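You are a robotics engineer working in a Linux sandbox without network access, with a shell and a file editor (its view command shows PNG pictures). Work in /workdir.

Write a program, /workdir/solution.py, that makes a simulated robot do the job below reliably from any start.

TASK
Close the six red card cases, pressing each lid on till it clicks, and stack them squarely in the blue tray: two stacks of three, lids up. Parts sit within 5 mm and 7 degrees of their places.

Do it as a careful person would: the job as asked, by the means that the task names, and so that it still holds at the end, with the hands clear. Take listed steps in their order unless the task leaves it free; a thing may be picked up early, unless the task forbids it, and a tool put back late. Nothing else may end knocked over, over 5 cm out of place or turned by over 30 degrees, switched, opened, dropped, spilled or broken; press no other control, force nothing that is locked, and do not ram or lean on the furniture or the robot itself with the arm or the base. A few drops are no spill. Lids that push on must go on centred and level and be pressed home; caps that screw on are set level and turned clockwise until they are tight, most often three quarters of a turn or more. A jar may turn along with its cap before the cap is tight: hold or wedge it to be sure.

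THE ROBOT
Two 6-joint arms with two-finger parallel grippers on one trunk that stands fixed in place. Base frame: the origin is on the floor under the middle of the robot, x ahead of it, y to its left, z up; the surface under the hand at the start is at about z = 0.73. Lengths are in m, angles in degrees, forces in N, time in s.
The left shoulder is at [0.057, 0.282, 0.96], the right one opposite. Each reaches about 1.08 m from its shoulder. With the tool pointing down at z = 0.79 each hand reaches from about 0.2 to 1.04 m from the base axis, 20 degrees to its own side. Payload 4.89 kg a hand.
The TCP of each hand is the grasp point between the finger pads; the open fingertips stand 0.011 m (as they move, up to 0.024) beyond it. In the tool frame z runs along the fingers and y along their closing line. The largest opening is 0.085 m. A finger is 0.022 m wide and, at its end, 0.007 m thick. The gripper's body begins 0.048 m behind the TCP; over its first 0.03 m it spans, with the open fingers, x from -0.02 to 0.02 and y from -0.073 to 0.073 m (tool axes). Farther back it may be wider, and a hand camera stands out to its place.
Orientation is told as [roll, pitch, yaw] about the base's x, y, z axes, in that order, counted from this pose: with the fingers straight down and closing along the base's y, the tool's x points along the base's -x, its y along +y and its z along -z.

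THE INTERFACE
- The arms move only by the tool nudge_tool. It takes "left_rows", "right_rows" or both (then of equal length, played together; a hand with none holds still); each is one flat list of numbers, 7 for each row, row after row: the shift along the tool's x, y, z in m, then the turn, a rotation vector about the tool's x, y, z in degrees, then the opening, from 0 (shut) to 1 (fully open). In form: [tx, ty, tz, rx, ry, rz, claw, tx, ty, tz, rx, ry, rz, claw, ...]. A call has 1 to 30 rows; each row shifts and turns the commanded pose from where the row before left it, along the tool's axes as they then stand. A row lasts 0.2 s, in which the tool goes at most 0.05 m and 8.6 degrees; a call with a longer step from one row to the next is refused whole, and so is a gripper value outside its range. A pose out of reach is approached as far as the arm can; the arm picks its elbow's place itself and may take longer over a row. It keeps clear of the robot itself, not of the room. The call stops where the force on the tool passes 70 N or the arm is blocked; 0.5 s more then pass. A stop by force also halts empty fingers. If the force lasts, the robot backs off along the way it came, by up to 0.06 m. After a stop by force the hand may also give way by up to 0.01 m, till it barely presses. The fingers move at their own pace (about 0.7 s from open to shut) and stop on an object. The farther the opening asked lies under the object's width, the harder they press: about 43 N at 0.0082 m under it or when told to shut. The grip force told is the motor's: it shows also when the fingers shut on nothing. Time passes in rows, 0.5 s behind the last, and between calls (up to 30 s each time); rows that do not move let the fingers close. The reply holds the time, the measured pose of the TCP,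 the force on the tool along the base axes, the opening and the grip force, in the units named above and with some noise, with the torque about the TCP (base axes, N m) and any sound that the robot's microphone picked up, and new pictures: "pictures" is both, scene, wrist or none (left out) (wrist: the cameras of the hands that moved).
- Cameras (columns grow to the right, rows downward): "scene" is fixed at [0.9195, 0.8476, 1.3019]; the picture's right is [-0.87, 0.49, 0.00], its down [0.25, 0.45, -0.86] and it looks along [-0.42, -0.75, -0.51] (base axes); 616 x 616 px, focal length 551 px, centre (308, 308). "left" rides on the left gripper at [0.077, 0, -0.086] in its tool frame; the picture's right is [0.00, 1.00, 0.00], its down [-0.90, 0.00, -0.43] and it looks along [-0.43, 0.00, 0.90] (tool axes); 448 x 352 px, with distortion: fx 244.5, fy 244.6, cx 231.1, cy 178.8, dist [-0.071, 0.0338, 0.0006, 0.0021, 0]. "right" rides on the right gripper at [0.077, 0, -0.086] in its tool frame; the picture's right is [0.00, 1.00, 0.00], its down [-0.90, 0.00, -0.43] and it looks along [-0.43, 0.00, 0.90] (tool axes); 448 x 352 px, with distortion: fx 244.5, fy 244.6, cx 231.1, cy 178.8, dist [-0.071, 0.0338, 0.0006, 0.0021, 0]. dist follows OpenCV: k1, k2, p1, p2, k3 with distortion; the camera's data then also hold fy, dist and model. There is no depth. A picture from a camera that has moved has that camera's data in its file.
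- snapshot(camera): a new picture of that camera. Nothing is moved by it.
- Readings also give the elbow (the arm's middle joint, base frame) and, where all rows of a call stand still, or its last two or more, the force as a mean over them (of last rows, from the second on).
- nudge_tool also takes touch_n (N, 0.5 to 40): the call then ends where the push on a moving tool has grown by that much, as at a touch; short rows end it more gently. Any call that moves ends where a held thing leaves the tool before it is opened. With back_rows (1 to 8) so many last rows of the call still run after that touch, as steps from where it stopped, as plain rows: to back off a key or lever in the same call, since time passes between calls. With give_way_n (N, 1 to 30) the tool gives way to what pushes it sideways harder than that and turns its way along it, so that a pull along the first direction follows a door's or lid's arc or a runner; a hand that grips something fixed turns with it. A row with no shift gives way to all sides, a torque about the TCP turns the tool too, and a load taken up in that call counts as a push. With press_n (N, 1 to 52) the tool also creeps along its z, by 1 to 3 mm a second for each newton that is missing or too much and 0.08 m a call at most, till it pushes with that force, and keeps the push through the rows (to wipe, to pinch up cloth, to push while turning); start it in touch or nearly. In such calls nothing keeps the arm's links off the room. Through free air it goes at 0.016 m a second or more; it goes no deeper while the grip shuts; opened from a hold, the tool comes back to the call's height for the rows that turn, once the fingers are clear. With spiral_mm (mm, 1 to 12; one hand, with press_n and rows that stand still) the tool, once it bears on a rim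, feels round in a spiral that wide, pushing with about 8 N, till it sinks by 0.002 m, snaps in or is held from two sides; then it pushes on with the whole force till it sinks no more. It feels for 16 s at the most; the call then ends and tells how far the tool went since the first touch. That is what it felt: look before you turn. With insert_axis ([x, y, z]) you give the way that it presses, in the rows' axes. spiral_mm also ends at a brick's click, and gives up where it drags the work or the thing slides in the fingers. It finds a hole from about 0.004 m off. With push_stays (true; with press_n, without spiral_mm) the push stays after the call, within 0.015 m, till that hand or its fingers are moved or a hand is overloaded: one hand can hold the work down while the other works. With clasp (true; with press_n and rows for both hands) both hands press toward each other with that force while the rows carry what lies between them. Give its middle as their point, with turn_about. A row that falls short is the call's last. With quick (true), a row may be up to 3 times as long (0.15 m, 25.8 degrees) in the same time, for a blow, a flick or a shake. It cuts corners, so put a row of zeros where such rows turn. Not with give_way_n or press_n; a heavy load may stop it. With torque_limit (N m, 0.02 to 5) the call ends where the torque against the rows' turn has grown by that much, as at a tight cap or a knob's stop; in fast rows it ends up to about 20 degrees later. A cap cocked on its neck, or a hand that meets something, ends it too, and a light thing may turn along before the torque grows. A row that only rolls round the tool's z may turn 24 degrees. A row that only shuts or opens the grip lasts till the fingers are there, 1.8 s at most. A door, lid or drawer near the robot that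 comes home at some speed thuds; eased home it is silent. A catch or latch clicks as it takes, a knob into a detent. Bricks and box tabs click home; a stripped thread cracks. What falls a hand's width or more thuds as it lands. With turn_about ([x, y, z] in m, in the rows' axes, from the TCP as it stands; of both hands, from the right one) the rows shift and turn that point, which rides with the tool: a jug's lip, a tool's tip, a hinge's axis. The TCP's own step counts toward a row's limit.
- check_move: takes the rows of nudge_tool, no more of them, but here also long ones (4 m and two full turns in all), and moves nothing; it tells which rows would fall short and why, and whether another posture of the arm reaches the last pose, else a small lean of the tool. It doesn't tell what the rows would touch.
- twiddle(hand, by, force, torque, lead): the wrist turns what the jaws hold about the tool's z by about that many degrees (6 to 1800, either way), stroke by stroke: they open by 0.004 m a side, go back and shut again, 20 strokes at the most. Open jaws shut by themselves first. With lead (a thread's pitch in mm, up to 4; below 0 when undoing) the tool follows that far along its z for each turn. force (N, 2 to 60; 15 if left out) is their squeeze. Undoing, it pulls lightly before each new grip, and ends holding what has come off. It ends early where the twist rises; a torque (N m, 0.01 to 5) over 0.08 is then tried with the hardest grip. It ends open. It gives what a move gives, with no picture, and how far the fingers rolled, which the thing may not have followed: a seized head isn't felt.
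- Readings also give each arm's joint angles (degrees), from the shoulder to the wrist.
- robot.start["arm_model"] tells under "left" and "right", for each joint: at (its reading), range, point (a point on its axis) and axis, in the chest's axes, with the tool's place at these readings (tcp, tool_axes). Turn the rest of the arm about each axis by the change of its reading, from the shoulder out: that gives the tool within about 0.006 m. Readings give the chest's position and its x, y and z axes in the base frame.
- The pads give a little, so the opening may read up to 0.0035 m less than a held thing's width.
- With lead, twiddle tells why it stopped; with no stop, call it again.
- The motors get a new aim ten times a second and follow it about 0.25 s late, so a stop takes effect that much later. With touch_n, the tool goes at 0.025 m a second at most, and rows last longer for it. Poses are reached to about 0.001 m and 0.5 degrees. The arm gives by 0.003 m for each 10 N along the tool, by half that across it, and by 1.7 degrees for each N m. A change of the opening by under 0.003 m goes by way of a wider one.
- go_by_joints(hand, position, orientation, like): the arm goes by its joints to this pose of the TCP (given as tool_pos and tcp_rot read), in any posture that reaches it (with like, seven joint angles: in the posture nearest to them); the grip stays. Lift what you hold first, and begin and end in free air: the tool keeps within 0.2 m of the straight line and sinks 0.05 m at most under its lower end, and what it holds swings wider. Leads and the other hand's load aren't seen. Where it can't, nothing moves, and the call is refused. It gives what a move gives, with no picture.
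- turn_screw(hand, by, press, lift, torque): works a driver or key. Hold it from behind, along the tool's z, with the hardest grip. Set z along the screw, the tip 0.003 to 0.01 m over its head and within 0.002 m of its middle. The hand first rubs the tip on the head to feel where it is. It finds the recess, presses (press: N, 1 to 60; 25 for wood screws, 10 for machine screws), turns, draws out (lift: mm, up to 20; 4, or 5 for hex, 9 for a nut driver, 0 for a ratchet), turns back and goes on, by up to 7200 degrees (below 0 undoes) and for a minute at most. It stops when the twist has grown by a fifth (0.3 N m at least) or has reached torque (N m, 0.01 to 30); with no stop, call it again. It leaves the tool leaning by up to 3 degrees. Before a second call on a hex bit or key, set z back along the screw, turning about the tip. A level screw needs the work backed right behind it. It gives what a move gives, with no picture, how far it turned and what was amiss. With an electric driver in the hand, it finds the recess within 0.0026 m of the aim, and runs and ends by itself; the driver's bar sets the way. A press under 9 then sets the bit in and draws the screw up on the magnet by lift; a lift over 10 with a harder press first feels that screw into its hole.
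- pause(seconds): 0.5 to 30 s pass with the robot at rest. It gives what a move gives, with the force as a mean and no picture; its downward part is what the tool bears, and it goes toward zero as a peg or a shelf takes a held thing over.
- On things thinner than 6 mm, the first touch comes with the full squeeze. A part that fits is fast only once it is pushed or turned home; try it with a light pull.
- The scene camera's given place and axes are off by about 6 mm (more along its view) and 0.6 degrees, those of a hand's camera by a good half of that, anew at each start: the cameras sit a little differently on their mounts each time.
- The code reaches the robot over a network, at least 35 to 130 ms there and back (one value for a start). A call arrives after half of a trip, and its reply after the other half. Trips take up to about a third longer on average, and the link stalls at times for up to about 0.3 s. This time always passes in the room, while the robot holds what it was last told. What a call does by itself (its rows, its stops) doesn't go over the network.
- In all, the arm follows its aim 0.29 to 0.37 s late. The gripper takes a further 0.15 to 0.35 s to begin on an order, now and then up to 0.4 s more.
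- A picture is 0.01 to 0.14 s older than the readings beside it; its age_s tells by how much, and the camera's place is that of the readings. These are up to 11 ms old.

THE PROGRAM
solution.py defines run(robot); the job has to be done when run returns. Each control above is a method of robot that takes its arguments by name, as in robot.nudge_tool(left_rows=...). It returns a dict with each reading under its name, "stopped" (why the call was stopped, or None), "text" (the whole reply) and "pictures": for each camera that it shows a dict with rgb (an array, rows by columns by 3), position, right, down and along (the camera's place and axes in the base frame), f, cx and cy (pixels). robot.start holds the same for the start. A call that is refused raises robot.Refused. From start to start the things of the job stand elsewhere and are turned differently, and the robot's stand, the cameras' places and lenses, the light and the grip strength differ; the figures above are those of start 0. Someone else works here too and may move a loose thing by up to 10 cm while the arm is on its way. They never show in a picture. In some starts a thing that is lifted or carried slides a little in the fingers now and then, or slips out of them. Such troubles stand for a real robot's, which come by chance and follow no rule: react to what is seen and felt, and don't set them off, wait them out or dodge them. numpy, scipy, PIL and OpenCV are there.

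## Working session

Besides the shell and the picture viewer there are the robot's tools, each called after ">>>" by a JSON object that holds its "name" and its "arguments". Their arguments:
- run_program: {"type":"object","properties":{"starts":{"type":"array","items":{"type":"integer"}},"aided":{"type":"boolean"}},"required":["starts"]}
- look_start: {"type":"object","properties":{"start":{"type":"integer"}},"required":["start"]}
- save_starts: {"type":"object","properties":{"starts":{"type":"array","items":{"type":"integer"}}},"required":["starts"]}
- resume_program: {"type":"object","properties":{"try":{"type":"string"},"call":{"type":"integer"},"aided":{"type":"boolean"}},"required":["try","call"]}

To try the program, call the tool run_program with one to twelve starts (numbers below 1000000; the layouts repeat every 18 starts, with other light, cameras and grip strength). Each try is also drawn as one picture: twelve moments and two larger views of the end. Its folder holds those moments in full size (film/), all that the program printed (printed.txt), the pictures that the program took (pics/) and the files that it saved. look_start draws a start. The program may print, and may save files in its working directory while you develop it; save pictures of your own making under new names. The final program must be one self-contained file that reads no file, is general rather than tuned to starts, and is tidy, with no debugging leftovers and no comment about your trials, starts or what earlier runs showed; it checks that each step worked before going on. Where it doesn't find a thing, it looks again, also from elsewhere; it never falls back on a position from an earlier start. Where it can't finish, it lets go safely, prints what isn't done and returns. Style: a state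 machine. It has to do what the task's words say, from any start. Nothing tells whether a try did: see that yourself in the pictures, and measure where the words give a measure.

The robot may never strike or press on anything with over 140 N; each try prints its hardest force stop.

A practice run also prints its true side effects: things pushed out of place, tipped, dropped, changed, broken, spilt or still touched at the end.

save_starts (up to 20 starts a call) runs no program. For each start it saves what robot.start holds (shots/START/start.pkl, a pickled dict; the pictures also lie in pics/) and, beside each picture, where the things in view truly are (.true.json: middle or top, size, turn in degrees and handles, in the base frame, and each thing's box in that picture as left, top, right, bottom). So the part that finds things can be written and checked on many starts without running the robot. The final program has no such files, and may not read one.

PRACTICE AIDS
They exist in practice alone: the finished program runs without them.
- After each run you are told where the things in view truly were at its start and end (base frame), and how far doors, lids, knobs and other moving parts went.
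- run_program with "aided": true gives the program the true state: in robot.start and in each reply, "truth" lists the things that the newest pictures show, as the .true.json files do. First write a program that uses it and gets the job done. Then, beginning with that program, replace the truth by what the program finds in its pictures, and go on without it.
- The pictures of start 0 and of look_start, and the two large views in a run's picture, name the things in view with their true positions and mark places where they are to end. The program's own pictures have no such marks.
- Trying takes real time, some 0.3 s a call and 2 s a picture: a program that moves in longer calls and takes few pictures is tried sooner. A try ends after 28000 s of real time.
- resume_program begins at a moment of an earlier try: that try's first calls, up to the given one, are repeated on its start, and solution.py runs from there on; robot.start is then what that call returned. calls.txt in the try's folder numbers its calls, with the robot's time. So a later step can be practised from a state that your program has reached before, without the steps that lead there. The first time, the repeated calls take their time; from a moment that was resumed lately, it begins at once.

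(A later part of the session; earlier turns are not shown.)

View /workdir/w.png

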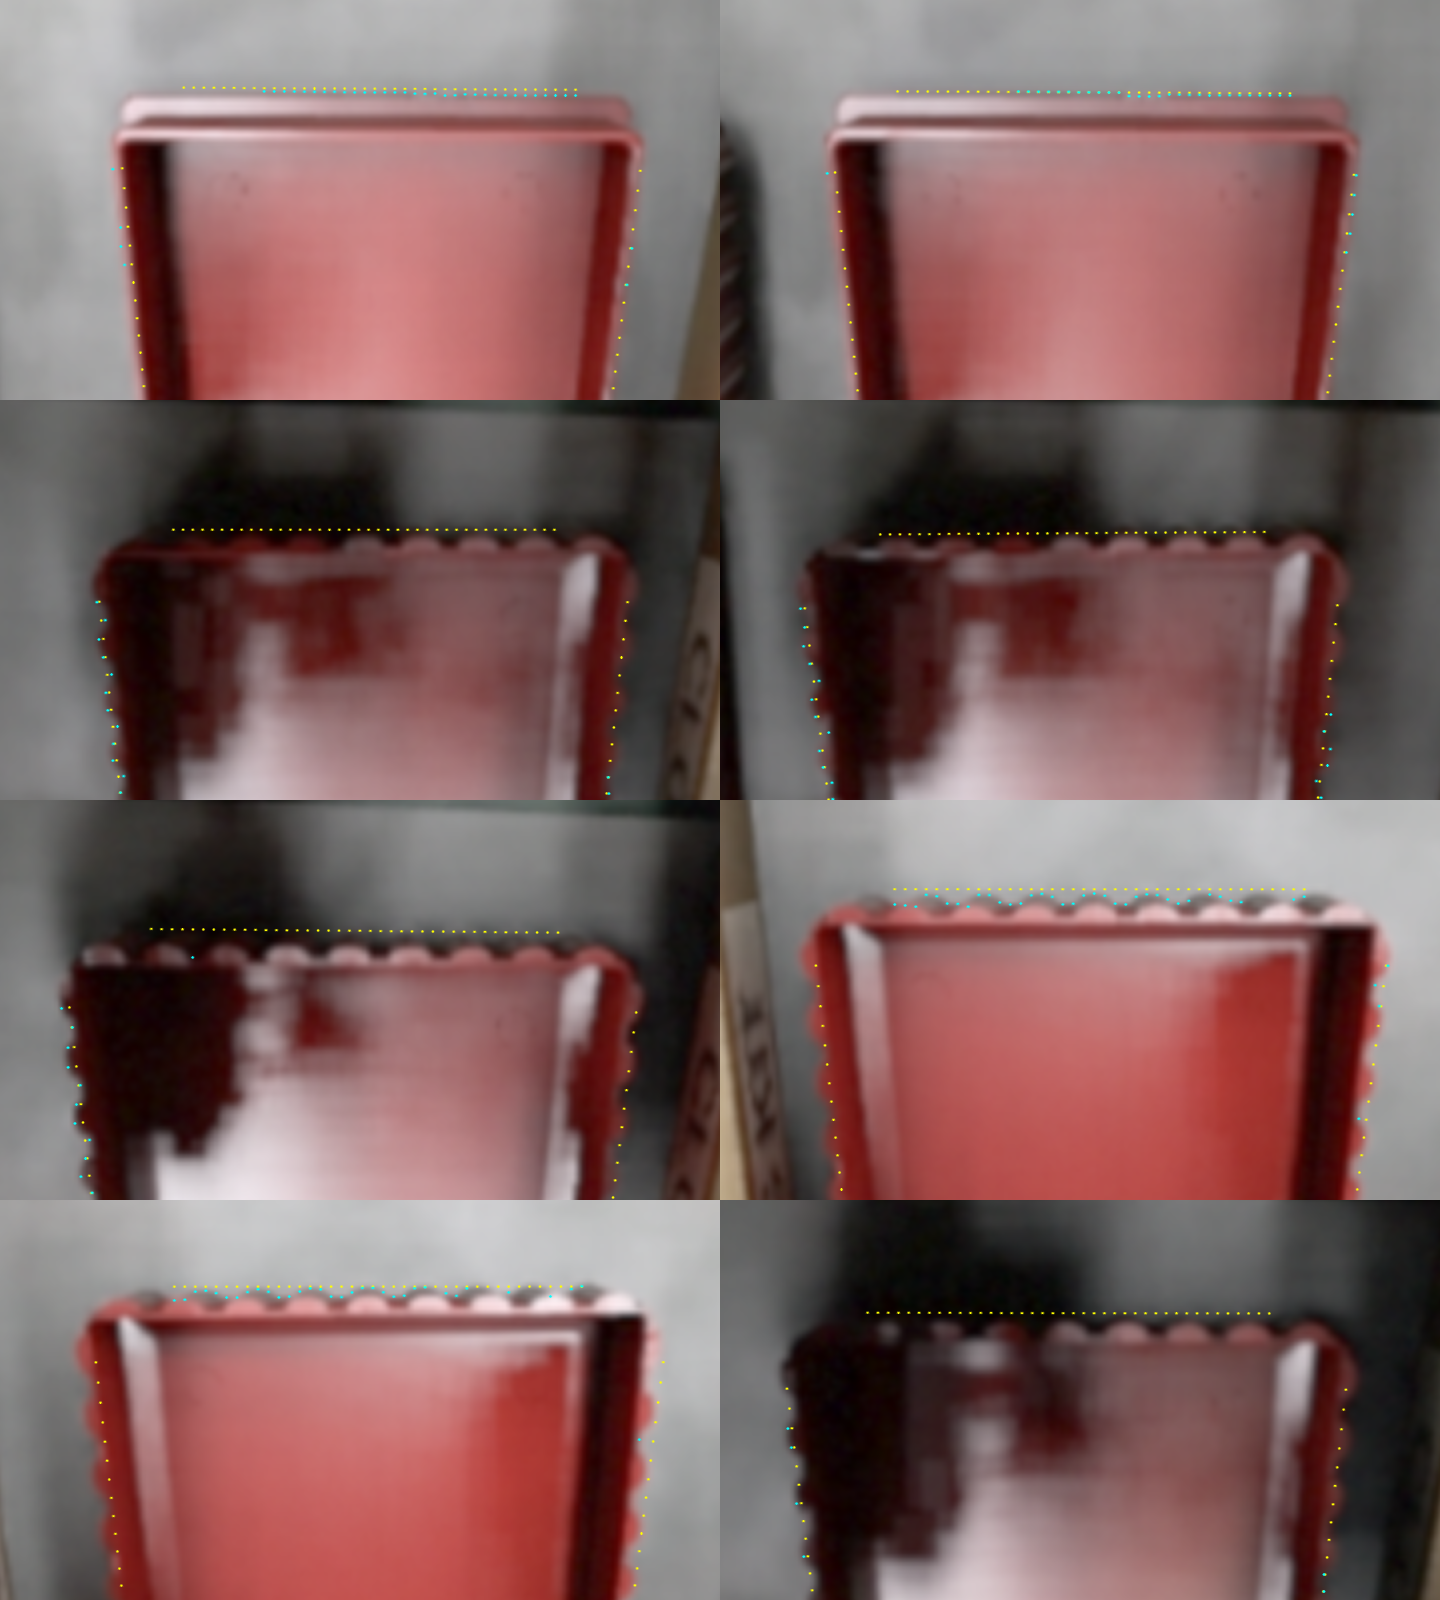

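```bash
cd /workdir && wc -l src/*.py && cat src/a_head.py src/b_geom.py src/c_arm.py
```

```text
   15 src/a_head.py
   70 src/b_geom.py
  176 src/c_arm.py
  106 src/d_things.py
  317 src/e_vision.py
  292 src/f_plan.py
  483 src/g_job.py
 1459 total
"""Closes six card cases and stacks them in the tray, two stacks of three.

The job is a state machine (see Job).  Lengths are in m, angles in degrees.  A pose is a
4 x 4 matrix in the base frame.
"""
import copy
import itertools
import math
from dataclasses import dataclass
from enum import Enum, auto

import cv2
import numpy as np
from scipy.optimize import linear_sum_assignment
from scipy.spatial.transform import Rotation
# ---------------------------------------------------------------------------- geometry

DOWN = np.diag([-1.0, 1.0, -1.0, 1.0])      # a tool that points straight down, yaw 0


def shift(x=0.0, y=0.0, z=0.0):
    pose = np.eye(4)
    pose[:3, 3] = x, y, z
    return pose


def turn(axis, degrees):
    i, j = {"x": (1, 2), "y": (2, 0), "z": (0, 1)}[axis]
    c, s = math.cos(math.radians(degrees)), math.sin(math.radians(degrees))
    pose = np.eye(4)
    pose[i, i], pose[i, j], pose[j, i], pose[j, j] = c, -s, s, c
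    return pose


def spin(vector):
    """The turn by a rotation vector given in radians."""
    pose = np.eye(4)
    pose[:3, :3] = cv2.Rodrigues(np.asarray(vector, float))[0]
    return pose


def inverse(pose):
    result = np.eye(4)
    result[:3, :3] = pose[:3, :3].T
    result[:3, 3] = -pose[:3, :3].T @ pose[:3, 3]
    return result


def apply(pose, points):
    return np.asarray(points, float) @ pose[:3, :3].T + pose[:3, 3]


def rotvec(pose):
    return Rotation.from_matrix(pose[:3, :3]).as_rotvec()


def raised(pose, height):
    return shift(z=height) @ pose


def flat_pose(x, y, z, yaw):
    return shift(x, y, z) @ turn("z", yaw)


def yaw_of(pose):
    return math.degrees(math.atan2(pose[1, 0], pose[0, 0]))


def tilt_of(pose):
    return math.degrees(math.acos(min(1.0, abs(pose[2, 2]))))


def wrap(angle, period=360.0):
    return (angle + period / 2) % period - period / 2


def apart(a, b):
    """The level distance between two poses."""
    return math.hypot(a[0, 3] - b[0, 3], a[1, 3] - b[1, 3])


def cross(a, b):
    return np.array([a[1] * b[2] - a[2] * b[1], a[2] * b[0] - a[0] * b[2], a[0] * b[1] - a[1] * b[0]])


# -------------------------------------------------------------------------------- arms

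ROW_SHIFT, ROW_TURN = 0.045, 8.3    # the longest row that is sent
MAX_OPENING = 0.085
MIN_ELBOW = 10.0                    # a straighter arm is out of reach
MIN_WRIST = 12.0                    # nearer to its stretched pose the wrist would whirl
LOWEST_WRIST = 0.85                 # any lower, the forearm would come near the table


class Arm:
    """One arm: its kinematics, the pose it was last sent to and its camera's true mount."""

    def __init__(self, name, start):
        model = start["arm_model"][name]
        point, axis = np.array(model["point"]), np.array(model["axis"])

        def in_plane(link):
            return np.linalg.norm(link - axis[1] * (link @ axis[1]))

        self.name = name
        self.side = 1 if name == "left" else -1
        self.root = point[0] + start["chest position"]
        self.upper, self.fore = in_plane(point[3] - point[1]), in_plane(point[4] - point[3])
        self.offset = abs((point[5] - point[0]) @ axis[1])
        self.wrist = abs((point[6] - point[5]) @ axis[5])
        self.hand = abs((np.array(model["tcp"]) - point[5]) @ axis[6])
        self.low, self.high = (np.delete(model["range"], 2, axis=0) + [4.0, -4.0]).T
        self.low[2] = MIN_ELBOW
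        self.low[4], self.high[4] = MIN_WRIST, 180.0 - MIN_WRIST
        self.mount = np.eye(4)
        self.claw = 1.0
        self.read(start)
        self.aim = self.pose

    def read(self, reply):
        roll, pitch, yaw = reply[self.name + "_tcp_rot"]
        self.pose = (shift(*reply[self.name + "_tool_pos"])
                     @ turn("z", yaw) @ turn("y", pitch) @ turn("x", roll) @ DOWN)
        self.force = np.array(reply[self.name + "_force"])
        self.torque = np.array(reply[self.name + "_wrist_torque"])
        self.opening = reply[self.name + "_opening"]

    def joints(self, pose):
        """The joint angles for a tool pose with the elbow up, or None if it is out of reach."""
        tool_x, tool_z = pose[:3, 0], pose[:3, 2]
        centre = pose[:3, 3] - self.hand * tool_z - self.root
        radius = math.hypot(centre[0], centre[1])
        if radius < 2 * self.offset:
            return None
        heading = math.atan2(centre[1], centre[0]) + self.side * math.asin(self.offset / radius)
        ahead = np.array([math.cos(heading), math.sin(heading), 0.0])
        normal = np.array([-ahead[1], ahead[0], 0.0])
        link = cross(tool_z, normal)
        link /= max(math.sqrt(link @ link), 1e-9)
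        end = centre - self.wrist * link
        out, up = end @ ahead, end[2]
        bend = (out ** 2 + up ** 2 - self.upper ** 2 - self.fore ** 2) / (2 * self.upper * self.fore)
        if abs(bend) > 1 or self.root[2] + min(up, centre[2]) < LOWEST_WRIST:
            return None
        elbow = math.acos(bend)
        shoulder = (math.atan2(out, up)
                    - math.atan2(self.fore * math.sin(elbow), self.upper + self.fore * bend))
        angles = np.degrees([
            -self.side * heading, shoulder, elbow,
            shoulder + elbow - math.atan2(-link[2], link @ ahead),
            math.acos(np.clip(-self.side * tool_z @ normal, -1, 1)),
            -self.side * math.atan2(cross(tool_x, link) @ tool_z, -link @ tool_x)])
        return angles if np.all((angles >= self.low) & (angles <= self.high)) else None

    def forward(self, angles):
        base, shoulder, elbow, pitch, swing, roll = angles
        return (shift(*self.root) @ turn("z", -self.side * base) @ shift(y=-self.side * self.offset)
                @ turn("y", shoulder) @ shift(z=self.upper) @ turn("y", elbow) @ shift(z=self.fore)
                @ turn("y", -pitch) @ shift(x=self.wrist) @ turn("x", self.side * (swing - 90))
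                @ DOWN @ turn("z", -self.side * roll) @ shift(z=self.hand))

    def follows(self, poses):
        """Whether the arm gets through these poses without a jump of a joint."""
        before = None
        for pose in poses:
            angles = self.joints(pose)
            if angles is None or (before is not None and np.abs(angles - before).max() > 45):
                return False
            before = angles
        return True

    def line(self, start, goal, step=ROW_SHIFT):
        """Poses, a row apart, from start to goal: straight if the arm can, else by its joints."""
        change = goal @ inverse(start)
        way = goal[:3, 3] - start[:3, 3]
        twist = math.degrees(math.atan2(change[1, 0] - change[0, 1], change[0, 0] + change[1, 1]))
        lean = rotvec(turn("z", -twist) @ change)
        for yaw in (twist, twist - math.copysign(360, twist)):
            angle = math.hypot(yaw, math.degrees(np.linalg.norm(lean)))
            count = max(1, math.ceil(np.linalg.norm(way) / step), math.ceil(angle / ROW_TURN))
            poses = []
            for share in np.arange(1, count + 1) / count:
                pose = turn("z", yaw * share) @ spin(lean * share) @ start
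                pose[:3, 3] = start[:3, 3] + way * share
                poses.append(pose)
            if count == 1 or self.follows(poses) or (start is self.aim and self.joints(start) is None):
                return poses
        return self.arc(start, goal)

    def arc(self, start, goal):
        first, last = self.joints(start), self.joints(goal)
        if first is None or last is None:
            return None
        count = math.ceil(np.abs(last - first).sum() / ROW_TURN
                          + np.linalg.norm(goal[:3, 3] - start[:3, 3]) / ROW_SHIFT)
        poses = [self.forward(first + (last - first) * i / count) for i in range(1, count)] + [goal]
        lowest = min(start[2, 3], goal[2, 3])
        return [raised(pose, max(0.0, lowest - pose[2, 3])) for pose in poses]

    def route(self, *stops, step=ROW_SHIFT):
        """The poses from the present aim through the stops, or None if there is no way."""
        poses = []
        for start, goal in zip((self.aim,) + stops, stops):
            leg = self.line(start, goal, step)
            if leg is None:
                return None
            poses += leg
        return poses


class Robot:
    """Sends paths to the arms and keeps their readings."""

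    def __init__(self, link):
        self.link = link
        self.arms = [Arm(name, link.start) for name in ("left", "right")]
        self.reply = link.start
        self.clicks = 0

    def other(self, arm):
        return self.arms[arm is self.arms[0]]

    def play(self, paths, rest=1, **options):
        """Plays {arm: poses} together, then some still rows.  True if nothing stopped it."""
        count = max(len(poses) for poses in paths.values()) + rest
        paths = {arm: poses + poses[-1:] * (count - len(poses)) for arm, poses in paths.items()}
        for first in range(0, count, 30):
            rows = {}
            for arm, poses in paths.items():
                numbers = rows[arm.name + "_rows"] = []
                for pose in poses[first:first + 30]:
                    step = inverse(arm.aim) @ pose
                    numbers += [*step[:3, 3], *np.degrees(rotvec(step)), arm.claw]
                    arm.aim = pose
            rows = {key: [round(float(v), 7) for v in numbers] for key, numbers in rows.items()}
            self.reply = self.link.nudge_tool(**rows, **options)
            self.clicks += sum(line.startswith("heard") and "snap" in line
                               for line in self.reply["text"].splitlines())
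            for arm in self.arms:
                arm.read(self.reply)
            for arm in paths:
                self.track(arm)
            if self.reply["stopped"]:
                return False
        return True

    def track(self, arm):
        """Draws the remembered aim toward the measured pose, so that errors do not add up."""
        error = inverse(arm.aim) @ arm.pose
        if self.reply["stopped"]:
            arm.aim = arm.pose
        elif np.linalg.norm(arm.force) < 2.5:
            gain = 1.0 if np.linalg.norm(error[:3, 3]) > 0.003 else 0.3
            arm.aim = arm.aim @ shift(*error[:3, 3] * gain) @ spin(rotvec(error) * gain)

    def touched(self):
        return "as much as was asked" in (self.reply["stopped"] or "")

    def lost(self, arm):
        stopped = self.reply["stopped"] or ""
        return f"{arm.name} hand" in stopped and "left the tool" in stopped
```

```bash
cd /workdir && cat src/d_things.py src/e_vision.py
```

```text
# ------------------------------------------------------------------------------ things

TABLE_Z, BOARD_Z = 0.730, 0.742
BOARD_HALF = np.array([0.44, 0.17])
POCKETS = (-0.058, 0.058)           # along the tray
POCKET_FLOOR = 0.0057
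HALF = np.array([0.0625, 0.040])    # half the length and width of a base, a lid or a case
HEIGHT, CASE_HEIGHT = 0.022, 0.025
DIVIDER = 0.0375                    # from a base's middle to the wall across it
CASES, STACK_HEIGHT = 6, 3


@dataclass(frozen=True, eq=False)
class Kind:
    """A sort of thing.  Its outline is a pile of rectangles, each given as (inset, height).

    A pile that begins above 0 tells that the thing's foot does not show."""
    name: str
    colour: str
    half: np.ndarray
    profile: tuple

    @property
    def height(self):
        return self.profile[-1][1]


BASE = Kind("base", "red", HALF, ((0.0, 0.0), (0.0, 0.002), (0.0032, HEIGHT)))
LID = Kind("lid", "red", HALF, ((0.0003, 0.0), (0.0003, 0.0185), (0.0036, HEIGHT)))
UPTURNED = Kind("upturned lid", "red", HALF, ((0.0036, 0.0), (0.0005, 0.0035), (0.0006, HEIGHT)))
CASE = Kind("case", "red", HALF, ((0.0, 0.0), (0.0003, 0.0215), (0.0036, CASE_HEIGHT)))
STACKED = Kind("stacked case", "red", HALF, CASE.profile[1:])
TRAY = Kind("tray", "blue", np.array([0.106, 0.0705]), ((0.0003, 0.0), (0.0003, 0.014)))
RAIL = Kind("rail", "wood", np.array([BOARD_HALF[0], 0.004]), ((0.0, 0.02), (0.0, 0.024)))
BOARD = Kind("board", "grey", BOARD_HALF, ((0.0, 0.0), (0.0, BOARD_Z - TABLE_Z)))


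def lattice(xs, ys, zs):
    return np.array(list(itertools.product(xs, ys, zs)))


@dataclass(eq=False)
class Thing:
    """The pose is that of the middle of the underside, with x along the length and z up."""
    kind: Kind
    pose: np.ndarray

    def corners(self):
        x, y = self.kind.half
        return apply(self.pose, lattice((-x, x), (-y, y), (0, self.kind.height)))

    @property
    def lies_flat(self):
        return tilt_of(self.pose) < 0.5 and abs(self.pose[2, 3] - BOARD_Z) < 0.002


class World:
    """Where everything is believed to be."""

    def __init__(self, tray, rail):
        if apply(inverse(rail.pose), tray.pose[:3, 3])[1] > 0:
            rail.pose = rail.pose @ turn("z", 180)      # its y points away from the board
        self.tray, self.rail = tray, rail
        self.parts = []
        self.stacks = ([], [])

    @property
    def board(self):
        return self.rail.pose @ shift(y=RAIL.half[1] - BOARD_HALF[1])

    @property
    def stacked(self):
        return self.stacks[0] + self.stacks[1]

    def of(self, *kinds):
        return [part for part in self.parts if part.kind in kinds]

    def place(self, pocket, level):
        """Where the case at this level of this pocket's stack belongs."""
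        return self.tray.pose @ flat_pose(POCKETS[pocket], 0, POCKET_FLOOR + level * CASE_HEIGHT, 90)

    def overhang(self, points):
        """How far each point is outside the board."""
        return np.max(np.abs(apply(inverse(self.board), points)[..., :2]) - BOARD_HALF, axis=-1)

    def blocked(self, points, margin, but=None):
        """For each point, whether it is in or under something."""
        board = Thing(BOARD, raised(self.board, -BOARD.height))
        result = points[..., 2] < TABLE_Z + margin
        for thing in (board, self.rail, self.tray, *self.parts, *self.stacked):
            if thing is not but:
                local = apply(inverse(thing.pose), points)
                result |= ((np.abs(local[..., 0]) < thing.kind.half[0] + margin)
                           & (np.abs(local[..., 1]) < thing.kind.half[1] + margin)
                           & (local[..., 2] < thing.kind.height + margin))
        return result

    def free_spots(self, but=None):
        """Poses on the board where a part would lie with room for the fingers beside it."""
        board = self.board
        spots = np.array([board @ flat_pose(*spot[:2], 0, spot[2]) for spot in lattice(
            np.arange(-0.38, 0.39, 0.02), np.arange(-0.12, 0.111, 0.0115 * 2), (0, 45, 90, 135))])
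        room = lattice(np.linspace(-0.072, 0.072, 9), np.linspace(-0.05, 0.05, 7), [0.01])
        points = np.einsum("sij,pj->spi", spots[:, :3, :3], room) + spots[:, None, :3, 3]
        return spots[~self.blocked(points, 0.002, but).any(axis=1) & (self.overhang(points).max(axis=1) < 0.012)]

# ------------------------------------------------------------------------------ vision

# Where the open fingers and the gripper's body may be in a hand camera's picture.
GRIPPER = np.array([(0, 352), (0, 290), (70, 258), (110, 206), (168, 206), (168, 268), (140, 334),
                    (325, 334), (300, 268), (300, 206), (356, 206), (400, 262), (448, 280), (448, 352)])
SIDES = tuple(itertools.product((0, 1), (-1, 1)))      # of a rectangle: the axis it crosses, and where
SIDE_POINTS = 40


def balanced(rgb):
    """The picture without its colour cast, judged by what is nearly grey in it."""
    pixels = rgb[::4, ::4].reshape(-1, 3)
    red, green, blue = pixels.T
    grey = pixels[(np.abs(1.955 * green - red - blue) < 0.09 * green) & (np.abs(red - blue) < 0.38 * green)
                  & (green > 60) & (pixels.max(axis=1) < 235)]
    if len(grey) < 100:
        return rgb
    return np.float32(rgb / np.median(grey / grey.mean(axis=1, keepdims=True), axis=0))


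class Picture:
    """A hand camera's picture, rid of its distortion and split into the colours that matter."""

    def __init__(self, shot, arm):
        self.arm = arm
        self.lens = np.array([[shot["f"], 0, shot["cx"] - 0.5],
                              [0, shot.get("fy", shot["f"]), shot["cy"] - 0.5], [0, 0, 1]])
        u, _, v = np.linalg.svd(np.column_stack([shot["right"], shot["down"], shot["along"]]))
        self.given = shift(*shot["position"])
        self.given[:3, :3] = u @ v
        rgb = cv2.undistort(np.asarray(shot["rgb"], np.float32), self.lens, np.asarray(shot.get("dist", [0.0] * 5)))
        self.clear = np.zeros(rgb.shape[:2], np.float32)
        self.clear[3:-3, 3:-3] = 1
        cv2.fillPoly(self.clear, [GRIPPER], 0)
        self.rgb = balanced(cv2.GaussianBlur(rgb, (0, 0), 0.6))
        self.glare = np.float32(rgb[..., 0] > 245)
        red, green, blue = cv2.split(self.rgb)
        redness = red - np.maximum(green, blue) - 2.5 * np.maximum(green - blue - 2, 0)
        self.mask = {"red": np.float32(redness > 8 + 0.02 * red),
                     "blue": np.float32((blue - red > 6 + 0.14 * blue) & (blue > green)),
                     "wood": np.float32((red - blue > 6 + 0.14 * red) & (red > green)
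                                        & (green - blue > 0.4 * (red - blue)))}

    @property
    def pose(self):
        return self.given @ self.arm.mount

    def project(self, points):
        local = apply(inverse(self.pose), points) @ self.lens.T
        return local[..., :2] / np.maximum(local[..., 2:], 1e-3)

    @staticmethod
    def sample(layer, pixels):
        flat = np.float32(pixels).reshape(-1, pixels.shape[-2], 2)
        values = cv2.remap(layer, flat, None, cv2.INTER_LINEAR)
        return values.reshape(pixels.shape[:-1] + layer.shape[2:])

    def without(self, things):
        """The picture with the places that these things cover marked as saying nothing."""
        picture = copy.copy(self)
        picture.clear = self.clear.copy()
        for thing in things:
            if apply(inverse(self.pose), thing.corners())[:, 2].min() > 0.01:
                hull = cv2.convexHull(np.int32(self.project(thing.corners())))
                cv2.fillConvexPoly(picture.clear, hull, 0)
                cv2.polylines(picture.clear, [hull], True, 0, 3)
        return picture

    def outline(self, thing):
        """Points on the thing's silhouette, in its own frame, the way it runs there, and their sides."""
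        eye = apply(inverse(thing.pose), self.pose[:3, 3])
        inset, height = np.array(thing.kind.profile).T
        points, runs, sides = [], [], []
        for index, (axis, sign) in enumerate(SIDES):
            out = thing.kind.half[axis] - inset
            if height[0] > 0 and sign * eye[axis] > out[0]:
                continue
            edge = np.argmax((out - sign * eye[axis]) / np.maximum(eye[2] - height, 1e-3))
            reach = max(thing.kind.half[1 - axis] - 0.009, 0.001)
            side = np.zeros((SIDE_POINTS, 3))
            side[:, axis], side[:, 2] = sign * out[edge], height[edge]
            side[:, 1 - axis] = np.linspace(-reach, reach, SIDE_POINTS)
            points.append(side)
            runs.append(np.tile(np.eye(3)[1 - axis] * sign * (1 - 2 * axis), (SIDE_POINTS, 1)))
            sides += [index] * SIDE_POINTS
        return np.vstack(points), np.vstack(runs), np.array(sides)

    def edges(self, thing, reach):
        """Looks for the thing's silhouette within reach of where its pose puts it."""
        points, runs, sides = self.outline(thing)
        pixels = self.project(apply(thing.pose, points))
        along = self.project(apply(thing.pose, points + 0.001 * runs)) - pixels
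        normals = along[:, ::-1] * [-1, 1] / np.maximum(np.linalg.norm(along, axis=1), 1e-9)[:, None]
        scale = self.lens[0, 0] / np.linalg.norm(thing.pose[:3, 3] - self.pose[:3, 3])
        count = int(2 * max(2.5, reach * scale))

        def across(layer, steps):
            return self.sample(layer, pixels[:, None] + steps[..., None] * normals[:, None])

        # The nearest border of the thing's colour ...
        steps = np.arange(-count - 2, count + 6) / 2
        inside = across(self.mask[thing.kind.colour], steps[None]) > 0.5
        border = inside[:, :-7] & inside[:, 2:-5] & ~inside[:, 3:-4] & ~inside[:, 7:]
        nearness = border / (1 + np.abs(steps[2:-5] - 0.5))
        bordered = border.any(axis=1)
        # ... and the steepest change of colour beside it.
        steps = steps[2 + nearness.argmax(axis=1), None] + np.arange(-7, 6) / 2
        colours = across(self.rgb, steps)
        colours = 3 * colours - 2 * colours.mean(axis=2, keepdims=True)
        contrast = np.linalg.norm(colours - colours[:, -1:], axis=2)
        drop = contrast[:, :-2] - contrast[:, 2:]
        before, middle, after = drop[:, :-2], drop[:, 1:-1], drop[:, 2:]
        peaks = middle * ((middle >= before) & (middle >= after)) * np.exp(-(np.arange(-4, 5) / 3.5) ** 2)
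        best = np.arange(len(points)), peaks.argmax(axis=1)
        bend = np.minimum((before - 2 * middle + after)[best], -1e-6)
        offset = steps[:, 2:-2][best] + (before - after)[best] / bend / 4
        # A bright fringe beyond the border is a gleaming edge, whose place cannot be told.
        light = across(self.rgb[..., 0], offset[:, None] + [0.75, 1.5, 2.25, 3, 4.5, 6])
        gleam = bordered & (light[:, :3].max(axis=1) > 1.08 * light[:, 3:].min(axis=1) + 4)
        visible = across(self.clear, steps[:, [0, -1]]).min(axis=1) > 0.9
        if thing.kind.colour == "red":
            visible &= ~gleam
        found = bordered & (peaks[best] > 2) & visible
        places = np.sum(pixels * normals, axis=1) + offset
        return Edges(self, thing, points[found], normals[found], places[found], sides[found],
                     np.bincount(sides[visible], minlength=len(SIDES)), scale)


@dataclass
class Edges:
    """Silhouette points found in one picture: each fixes one pixel coordinate along its normal."""
    picture: Picture
    thing: Thing
    points: np.ndarray
    normals: np.ndarray
    places: np.ndarray
    sides: np.ndarray
    expected: np.ndarray    # for each side, how many points should have been found
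    scale: float            # pixels per m

    def misfit(self):
        """The misses in pixels, and how they change with the thing's pose and the camera's mount."""
        relative = inverse(self.picture.pose) @ self.thing.pose
        local = apply(relative, self.points)
        pixels = self.picture.project(apply(self.thing.pose, self.points))
        across = self.normals * np.diag(self.picture.lens)[:2] / local[:, 2:]
        slope = np.column_stack([across, -np.sum(across * local[:, :2], axis=1) / local[:, 2]])
        own = slope @ relative[:3, :3]
        return (np.sum(pixels * self.normals, axis=1) - self.places,
                np.hstack([own, np.cross(self.points, own)]), -np.hstack([slope, np.cross(local, slope)]))


def spread(level, vertical, tilt, yaw):
    """How far a pose may be off, as the six standard deviations of its shift and turn."""
    return np.array([level, level, vertical, *np.radians([tilt, tilt, yaw])])


def on_the_level(level, yaw):
    """The spread of a thing that keeps its height and tilt."""
    return spread(level, 0.0001, 0.02, yaw)


def difference(pose, prior):
    error = inverse(prior) @ pose
    return np.concatenate([error[:3, 3], rotvec(error)])


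def changed(pose, step):
    return pose @ shift(*step[:3]) @ spin(step[3:])


def fit(things, pictures, spreads, reaches, arms=()):
    """Moves the things (and the arms' camera mounts) till their silhouettes match the pictures."""
    priors = [thing.pose for thing in things] + [np.eye(4)] * len(arms)
    weights = np.concatenate(list(spreads) + [spread(0.003, 0.004, 0.4, 0.4)] * len(arms)) ** -2.0
    slot = {owner: np.arange(6) + 6 * i for i, owner in enumerate([*things, *arms])}
    for reach in reaches:
        found = [picture.edges(thing, reach) for thing in things for picture in pictures]
        found = [edges for edges in found if len(edges.points) >= 8]
        for softness in (reach * 500 + 0.5, reach * 200 + 0.5, 0.7):
            poses = [thing.pose for thing in things] + [arm.mount for arm in arms]
            matrix = np.diag(weights)
            vector = weights * np.concatenate([difference(*pair) for pair in zip(poses, priors)])
            for edges in found:
                miss, slopes, by_mount = edges.misfit()
                index = slot[edges.thing]
                if edges.picture.arm in arms:
                    slopes, index = np.hstack([slopes, by_mount]), np.concatenate([index, slot[edges.picture.arm]])
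                weighted = slopes.T / (1 + (miss / softness) ** 2) / 2.0 ** 2
                matrix[np.ix_(index, index)] += weighted @ slopes
                vector[index] += weighted @ miss
            steps = -np.linalg.solve(matrix, vector)
            for thing in things:
                thing.pose = changed(thing.pose, steps[slot[thing]])
            for arm in arms:
                arm.mount = changed(arm.mount, steps[slot[arm]])


def tally(thing, pictures, slack):
    """For each side of the thing, the silhouette points that match and those that should."""
    hits, expected = np.zeros((2, len(SIDES)))
    for picture in pictures:
        edges = picture.edges(thing, 0.003)
        near = np.abs(edges.misfit()[0]) < max(1.3, slack * edges.scale)
        hits += np.bincount(edges.sides[near], minlength=len(SIDES))
        expected += edges.expected
    return hits, expected


def match(thing, pictures, slack=0.001):
    """The share of the thing's visible silhouette that the pictures bear out."""
    hits, expected = tally(thing, pictures, slack)
    return hits.sum() / max(SIDE_POINTS, expected.sum())


def shows(thing, pictures):
    """Whether at least one end and one side of the thing are where its pose puts them."""
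    hits, expected = tally(thing, pictures, 0.002)
    return (hits / np.maximum(expected, 12)).reshape(2, 2).max(axis=1).min() > 0.5


def lay(thing, pictures):
    """Fits a loose part: flat on the board, unless it clearly lies in some other way."""
    reaches = (0.008, 0.005, 0.003)
    flat = Thing(thing.kind, flat_pose(*thing.pose[:2, 3], BOARD_Z, yaw_of(thing.pose)))
    fit([flat], pictures, [on_the_level(0.008, 6)], reaches)
    fit([thing], pictures, [spread(0.008, 0.008, 6, 6)], reaches)
    nearly_flat = tilt_of(thing.pose) < 2.5 and abs(thing.pose[2, 3] - BOARD_Z) < 0.004
    if nearly_flat or match(flat, pictures) > 0.88 * match(thing, pictures):
        thing.pose = flat.pose


def wall_shade(thing, pictures, walls):
    """How much darker than the floor before them these inner walls look, as a log ratio.

    A wall is given by the axis that it crosses and its place on that axis."""
    shades, weights = [0.0], [1e-6]
    for picture, (axis, place) in itertools.product(pictures, walls):
        eye = apply(inverse(thing.pose), picture.pose[:3, 3])
        slope = (place - eye[axis]) / (eye[2] - HEIGHT)
        behind = -0.6 if abs(place) < HALF[axis] - 0.01 else 0.0
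        if abs(slope) < 0.1 or not behind < slope * np.sign(place) < 1.3:
            continue
        points = np.zeros((2, 12, 3))
        points[..., 1 - axis] = np.linspace(-0.023, 0.023, 12)
        points[..., axis] = [[place], [place - math.copysign(0.0055, slope)]]
        points[..., 2] = [[0.012], [0.002]]
        pixels = picture.project(apply(thing.pose, points))
        visible = picture.sample(picture.clear, pixels).min(axis=0) > 0.9
        light = np.log(picture.sample(picture.rgb, pixels).mean(axis=2) + 3)
        if visible.sum() > 5:
            shades.append(np.median((light[0] - light[1])[visible]))
            weights.append(min(abs(slope), 0.6) ** 2 / (eye @ eye))
    return np.average(shades, weights=weights)


def openness(thing, pictures):
    """Well above 0 for a part that shows dark inner walls, about 0 for one with a top."""
    return -wall_shade(thing, pictures, [(axis, sign * (HALF[axis] - 0.004)) for axis, sign in SIDES])


def classify(thing, pictures):
    """A base has a wall across it; an upturned lid is open but has none."""
    divided = -min(wall_shade(thing, pictures, [(0, sign * DIVIDER)]) for sign in (-1, 1))
    if openness(thing, pictures) < 0.36:
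        return LID
    return BASE if divided > 0.36 else UPTURNED


def find_rectangles(pictures, kind, centre, limit):
    """Lays the pictures on the board and picks out up to limit rectangles of this kind's colour."""
    cell = 0.004
    xs, ys = (np.arange(-0.6, 0.6, cell) + middle for middle in centre)
    grid = np.dstack([*np.meshgrid(xs, ys), np.full((len(ys), len(xs)), BOARD_Z + kind.height * 0.6)])
    colour, seen = np.zeros(grid.shape[:2]), np.zeros(grid.shape[:2])
    for picture in pictures:
        pixels = picture.project(grid)
        sight = grid - picture.pose[:3, 3]
        weight = picture.sample(picture.clear, pixels) * (sight[..., 2] ** 2 / np.sum(sight ** 2, axis=2)) ** 2
        mask = filled(picture.mask[kind.colour])
        hidden = np.maximum(picture.glare, picture.mask["red"]) * (1 - mask)
        weight *= 1 - picture.sample(hidden, pixels)
        colour += weight * picture.sample(mask, pixels)
        seen += weight
    evidence = np.float32(np.clip((3 * colour - 1.3 * seen) / (seen + 0.02), -1, 1))
    cells = int(np.linalg.norm(kind.half + 0.012) / cell)
    dx, dy = np.meshgrid(*[np.arange(-cells, cells + 1) * cell] * 2)
    yaws = np.arange(0, 180, 0.32 / kind.half[0])
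    scores = np.zeros((len(yaws), *evidence.shape), np.float32)
    for score, yaw in zip(scores, np.radians(yaws)):
        beyond = np.maximum(np.abs(dx * np.cos(yaw) + dy * np.sin(yaw)) - kind.half[0],
                            np.abs(dy * np.cos(yaw) - dx * np.sin(yaw)) - kind.half[1])
        inside, ring = beyond < 0, (beyond > 0.003) & (beyond < 0.012)
        stencil = np.float32(0.7 * inside / inside.sum() - 0.3 * ring / ring.sum())
        score[:] = cv2.filter2D(evidence, -1, stencil, borderType=cv2.BORDER_CONSTANT)
    things = []
    while len(things) < limit and scores.max() > (0.45 if kind.colour == "red" else 0.3):
        which, row, column = np.unravel_index(scores.argmax(), scores.shape)
        things.append(Thing(kind, flat_pose(xs[column], ys[row], BOARD_Z, yaws[which])))
        local = np.abs(apply(inverse(things[-1].pose), grid)[..., :2])
        scores[:, np.all(local < kind.half + 0.6 * kind.half[1], axis=2)] = -1
    return things


def find_one(pictures, kind, centre):
    """The tray or the rail, or None if the pictures do not show it."""
    candidates = find_rectangles(pictures, kind, centre, 3)
    for thing in candidates:
        fit([thing], pictures, [on_the_level(0.02, 6)], (0.015, 0.008, 0.005))
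    return next((thing for thing in candidates if match(thing, pictures, 0.004) > 0.4), None)


def filled(mask):
    """The mask with the holes that glare leaves in it closed."""
    contours, _ = cv2.findContours(np.uint8(mask), cv2.RETR_EXTERNAL, cv2.CHAIN_APPROX_SIMPLE)
    return cv2.drawContours(mask.copy(), contours, -1, 1, cv2.FILLED)
```

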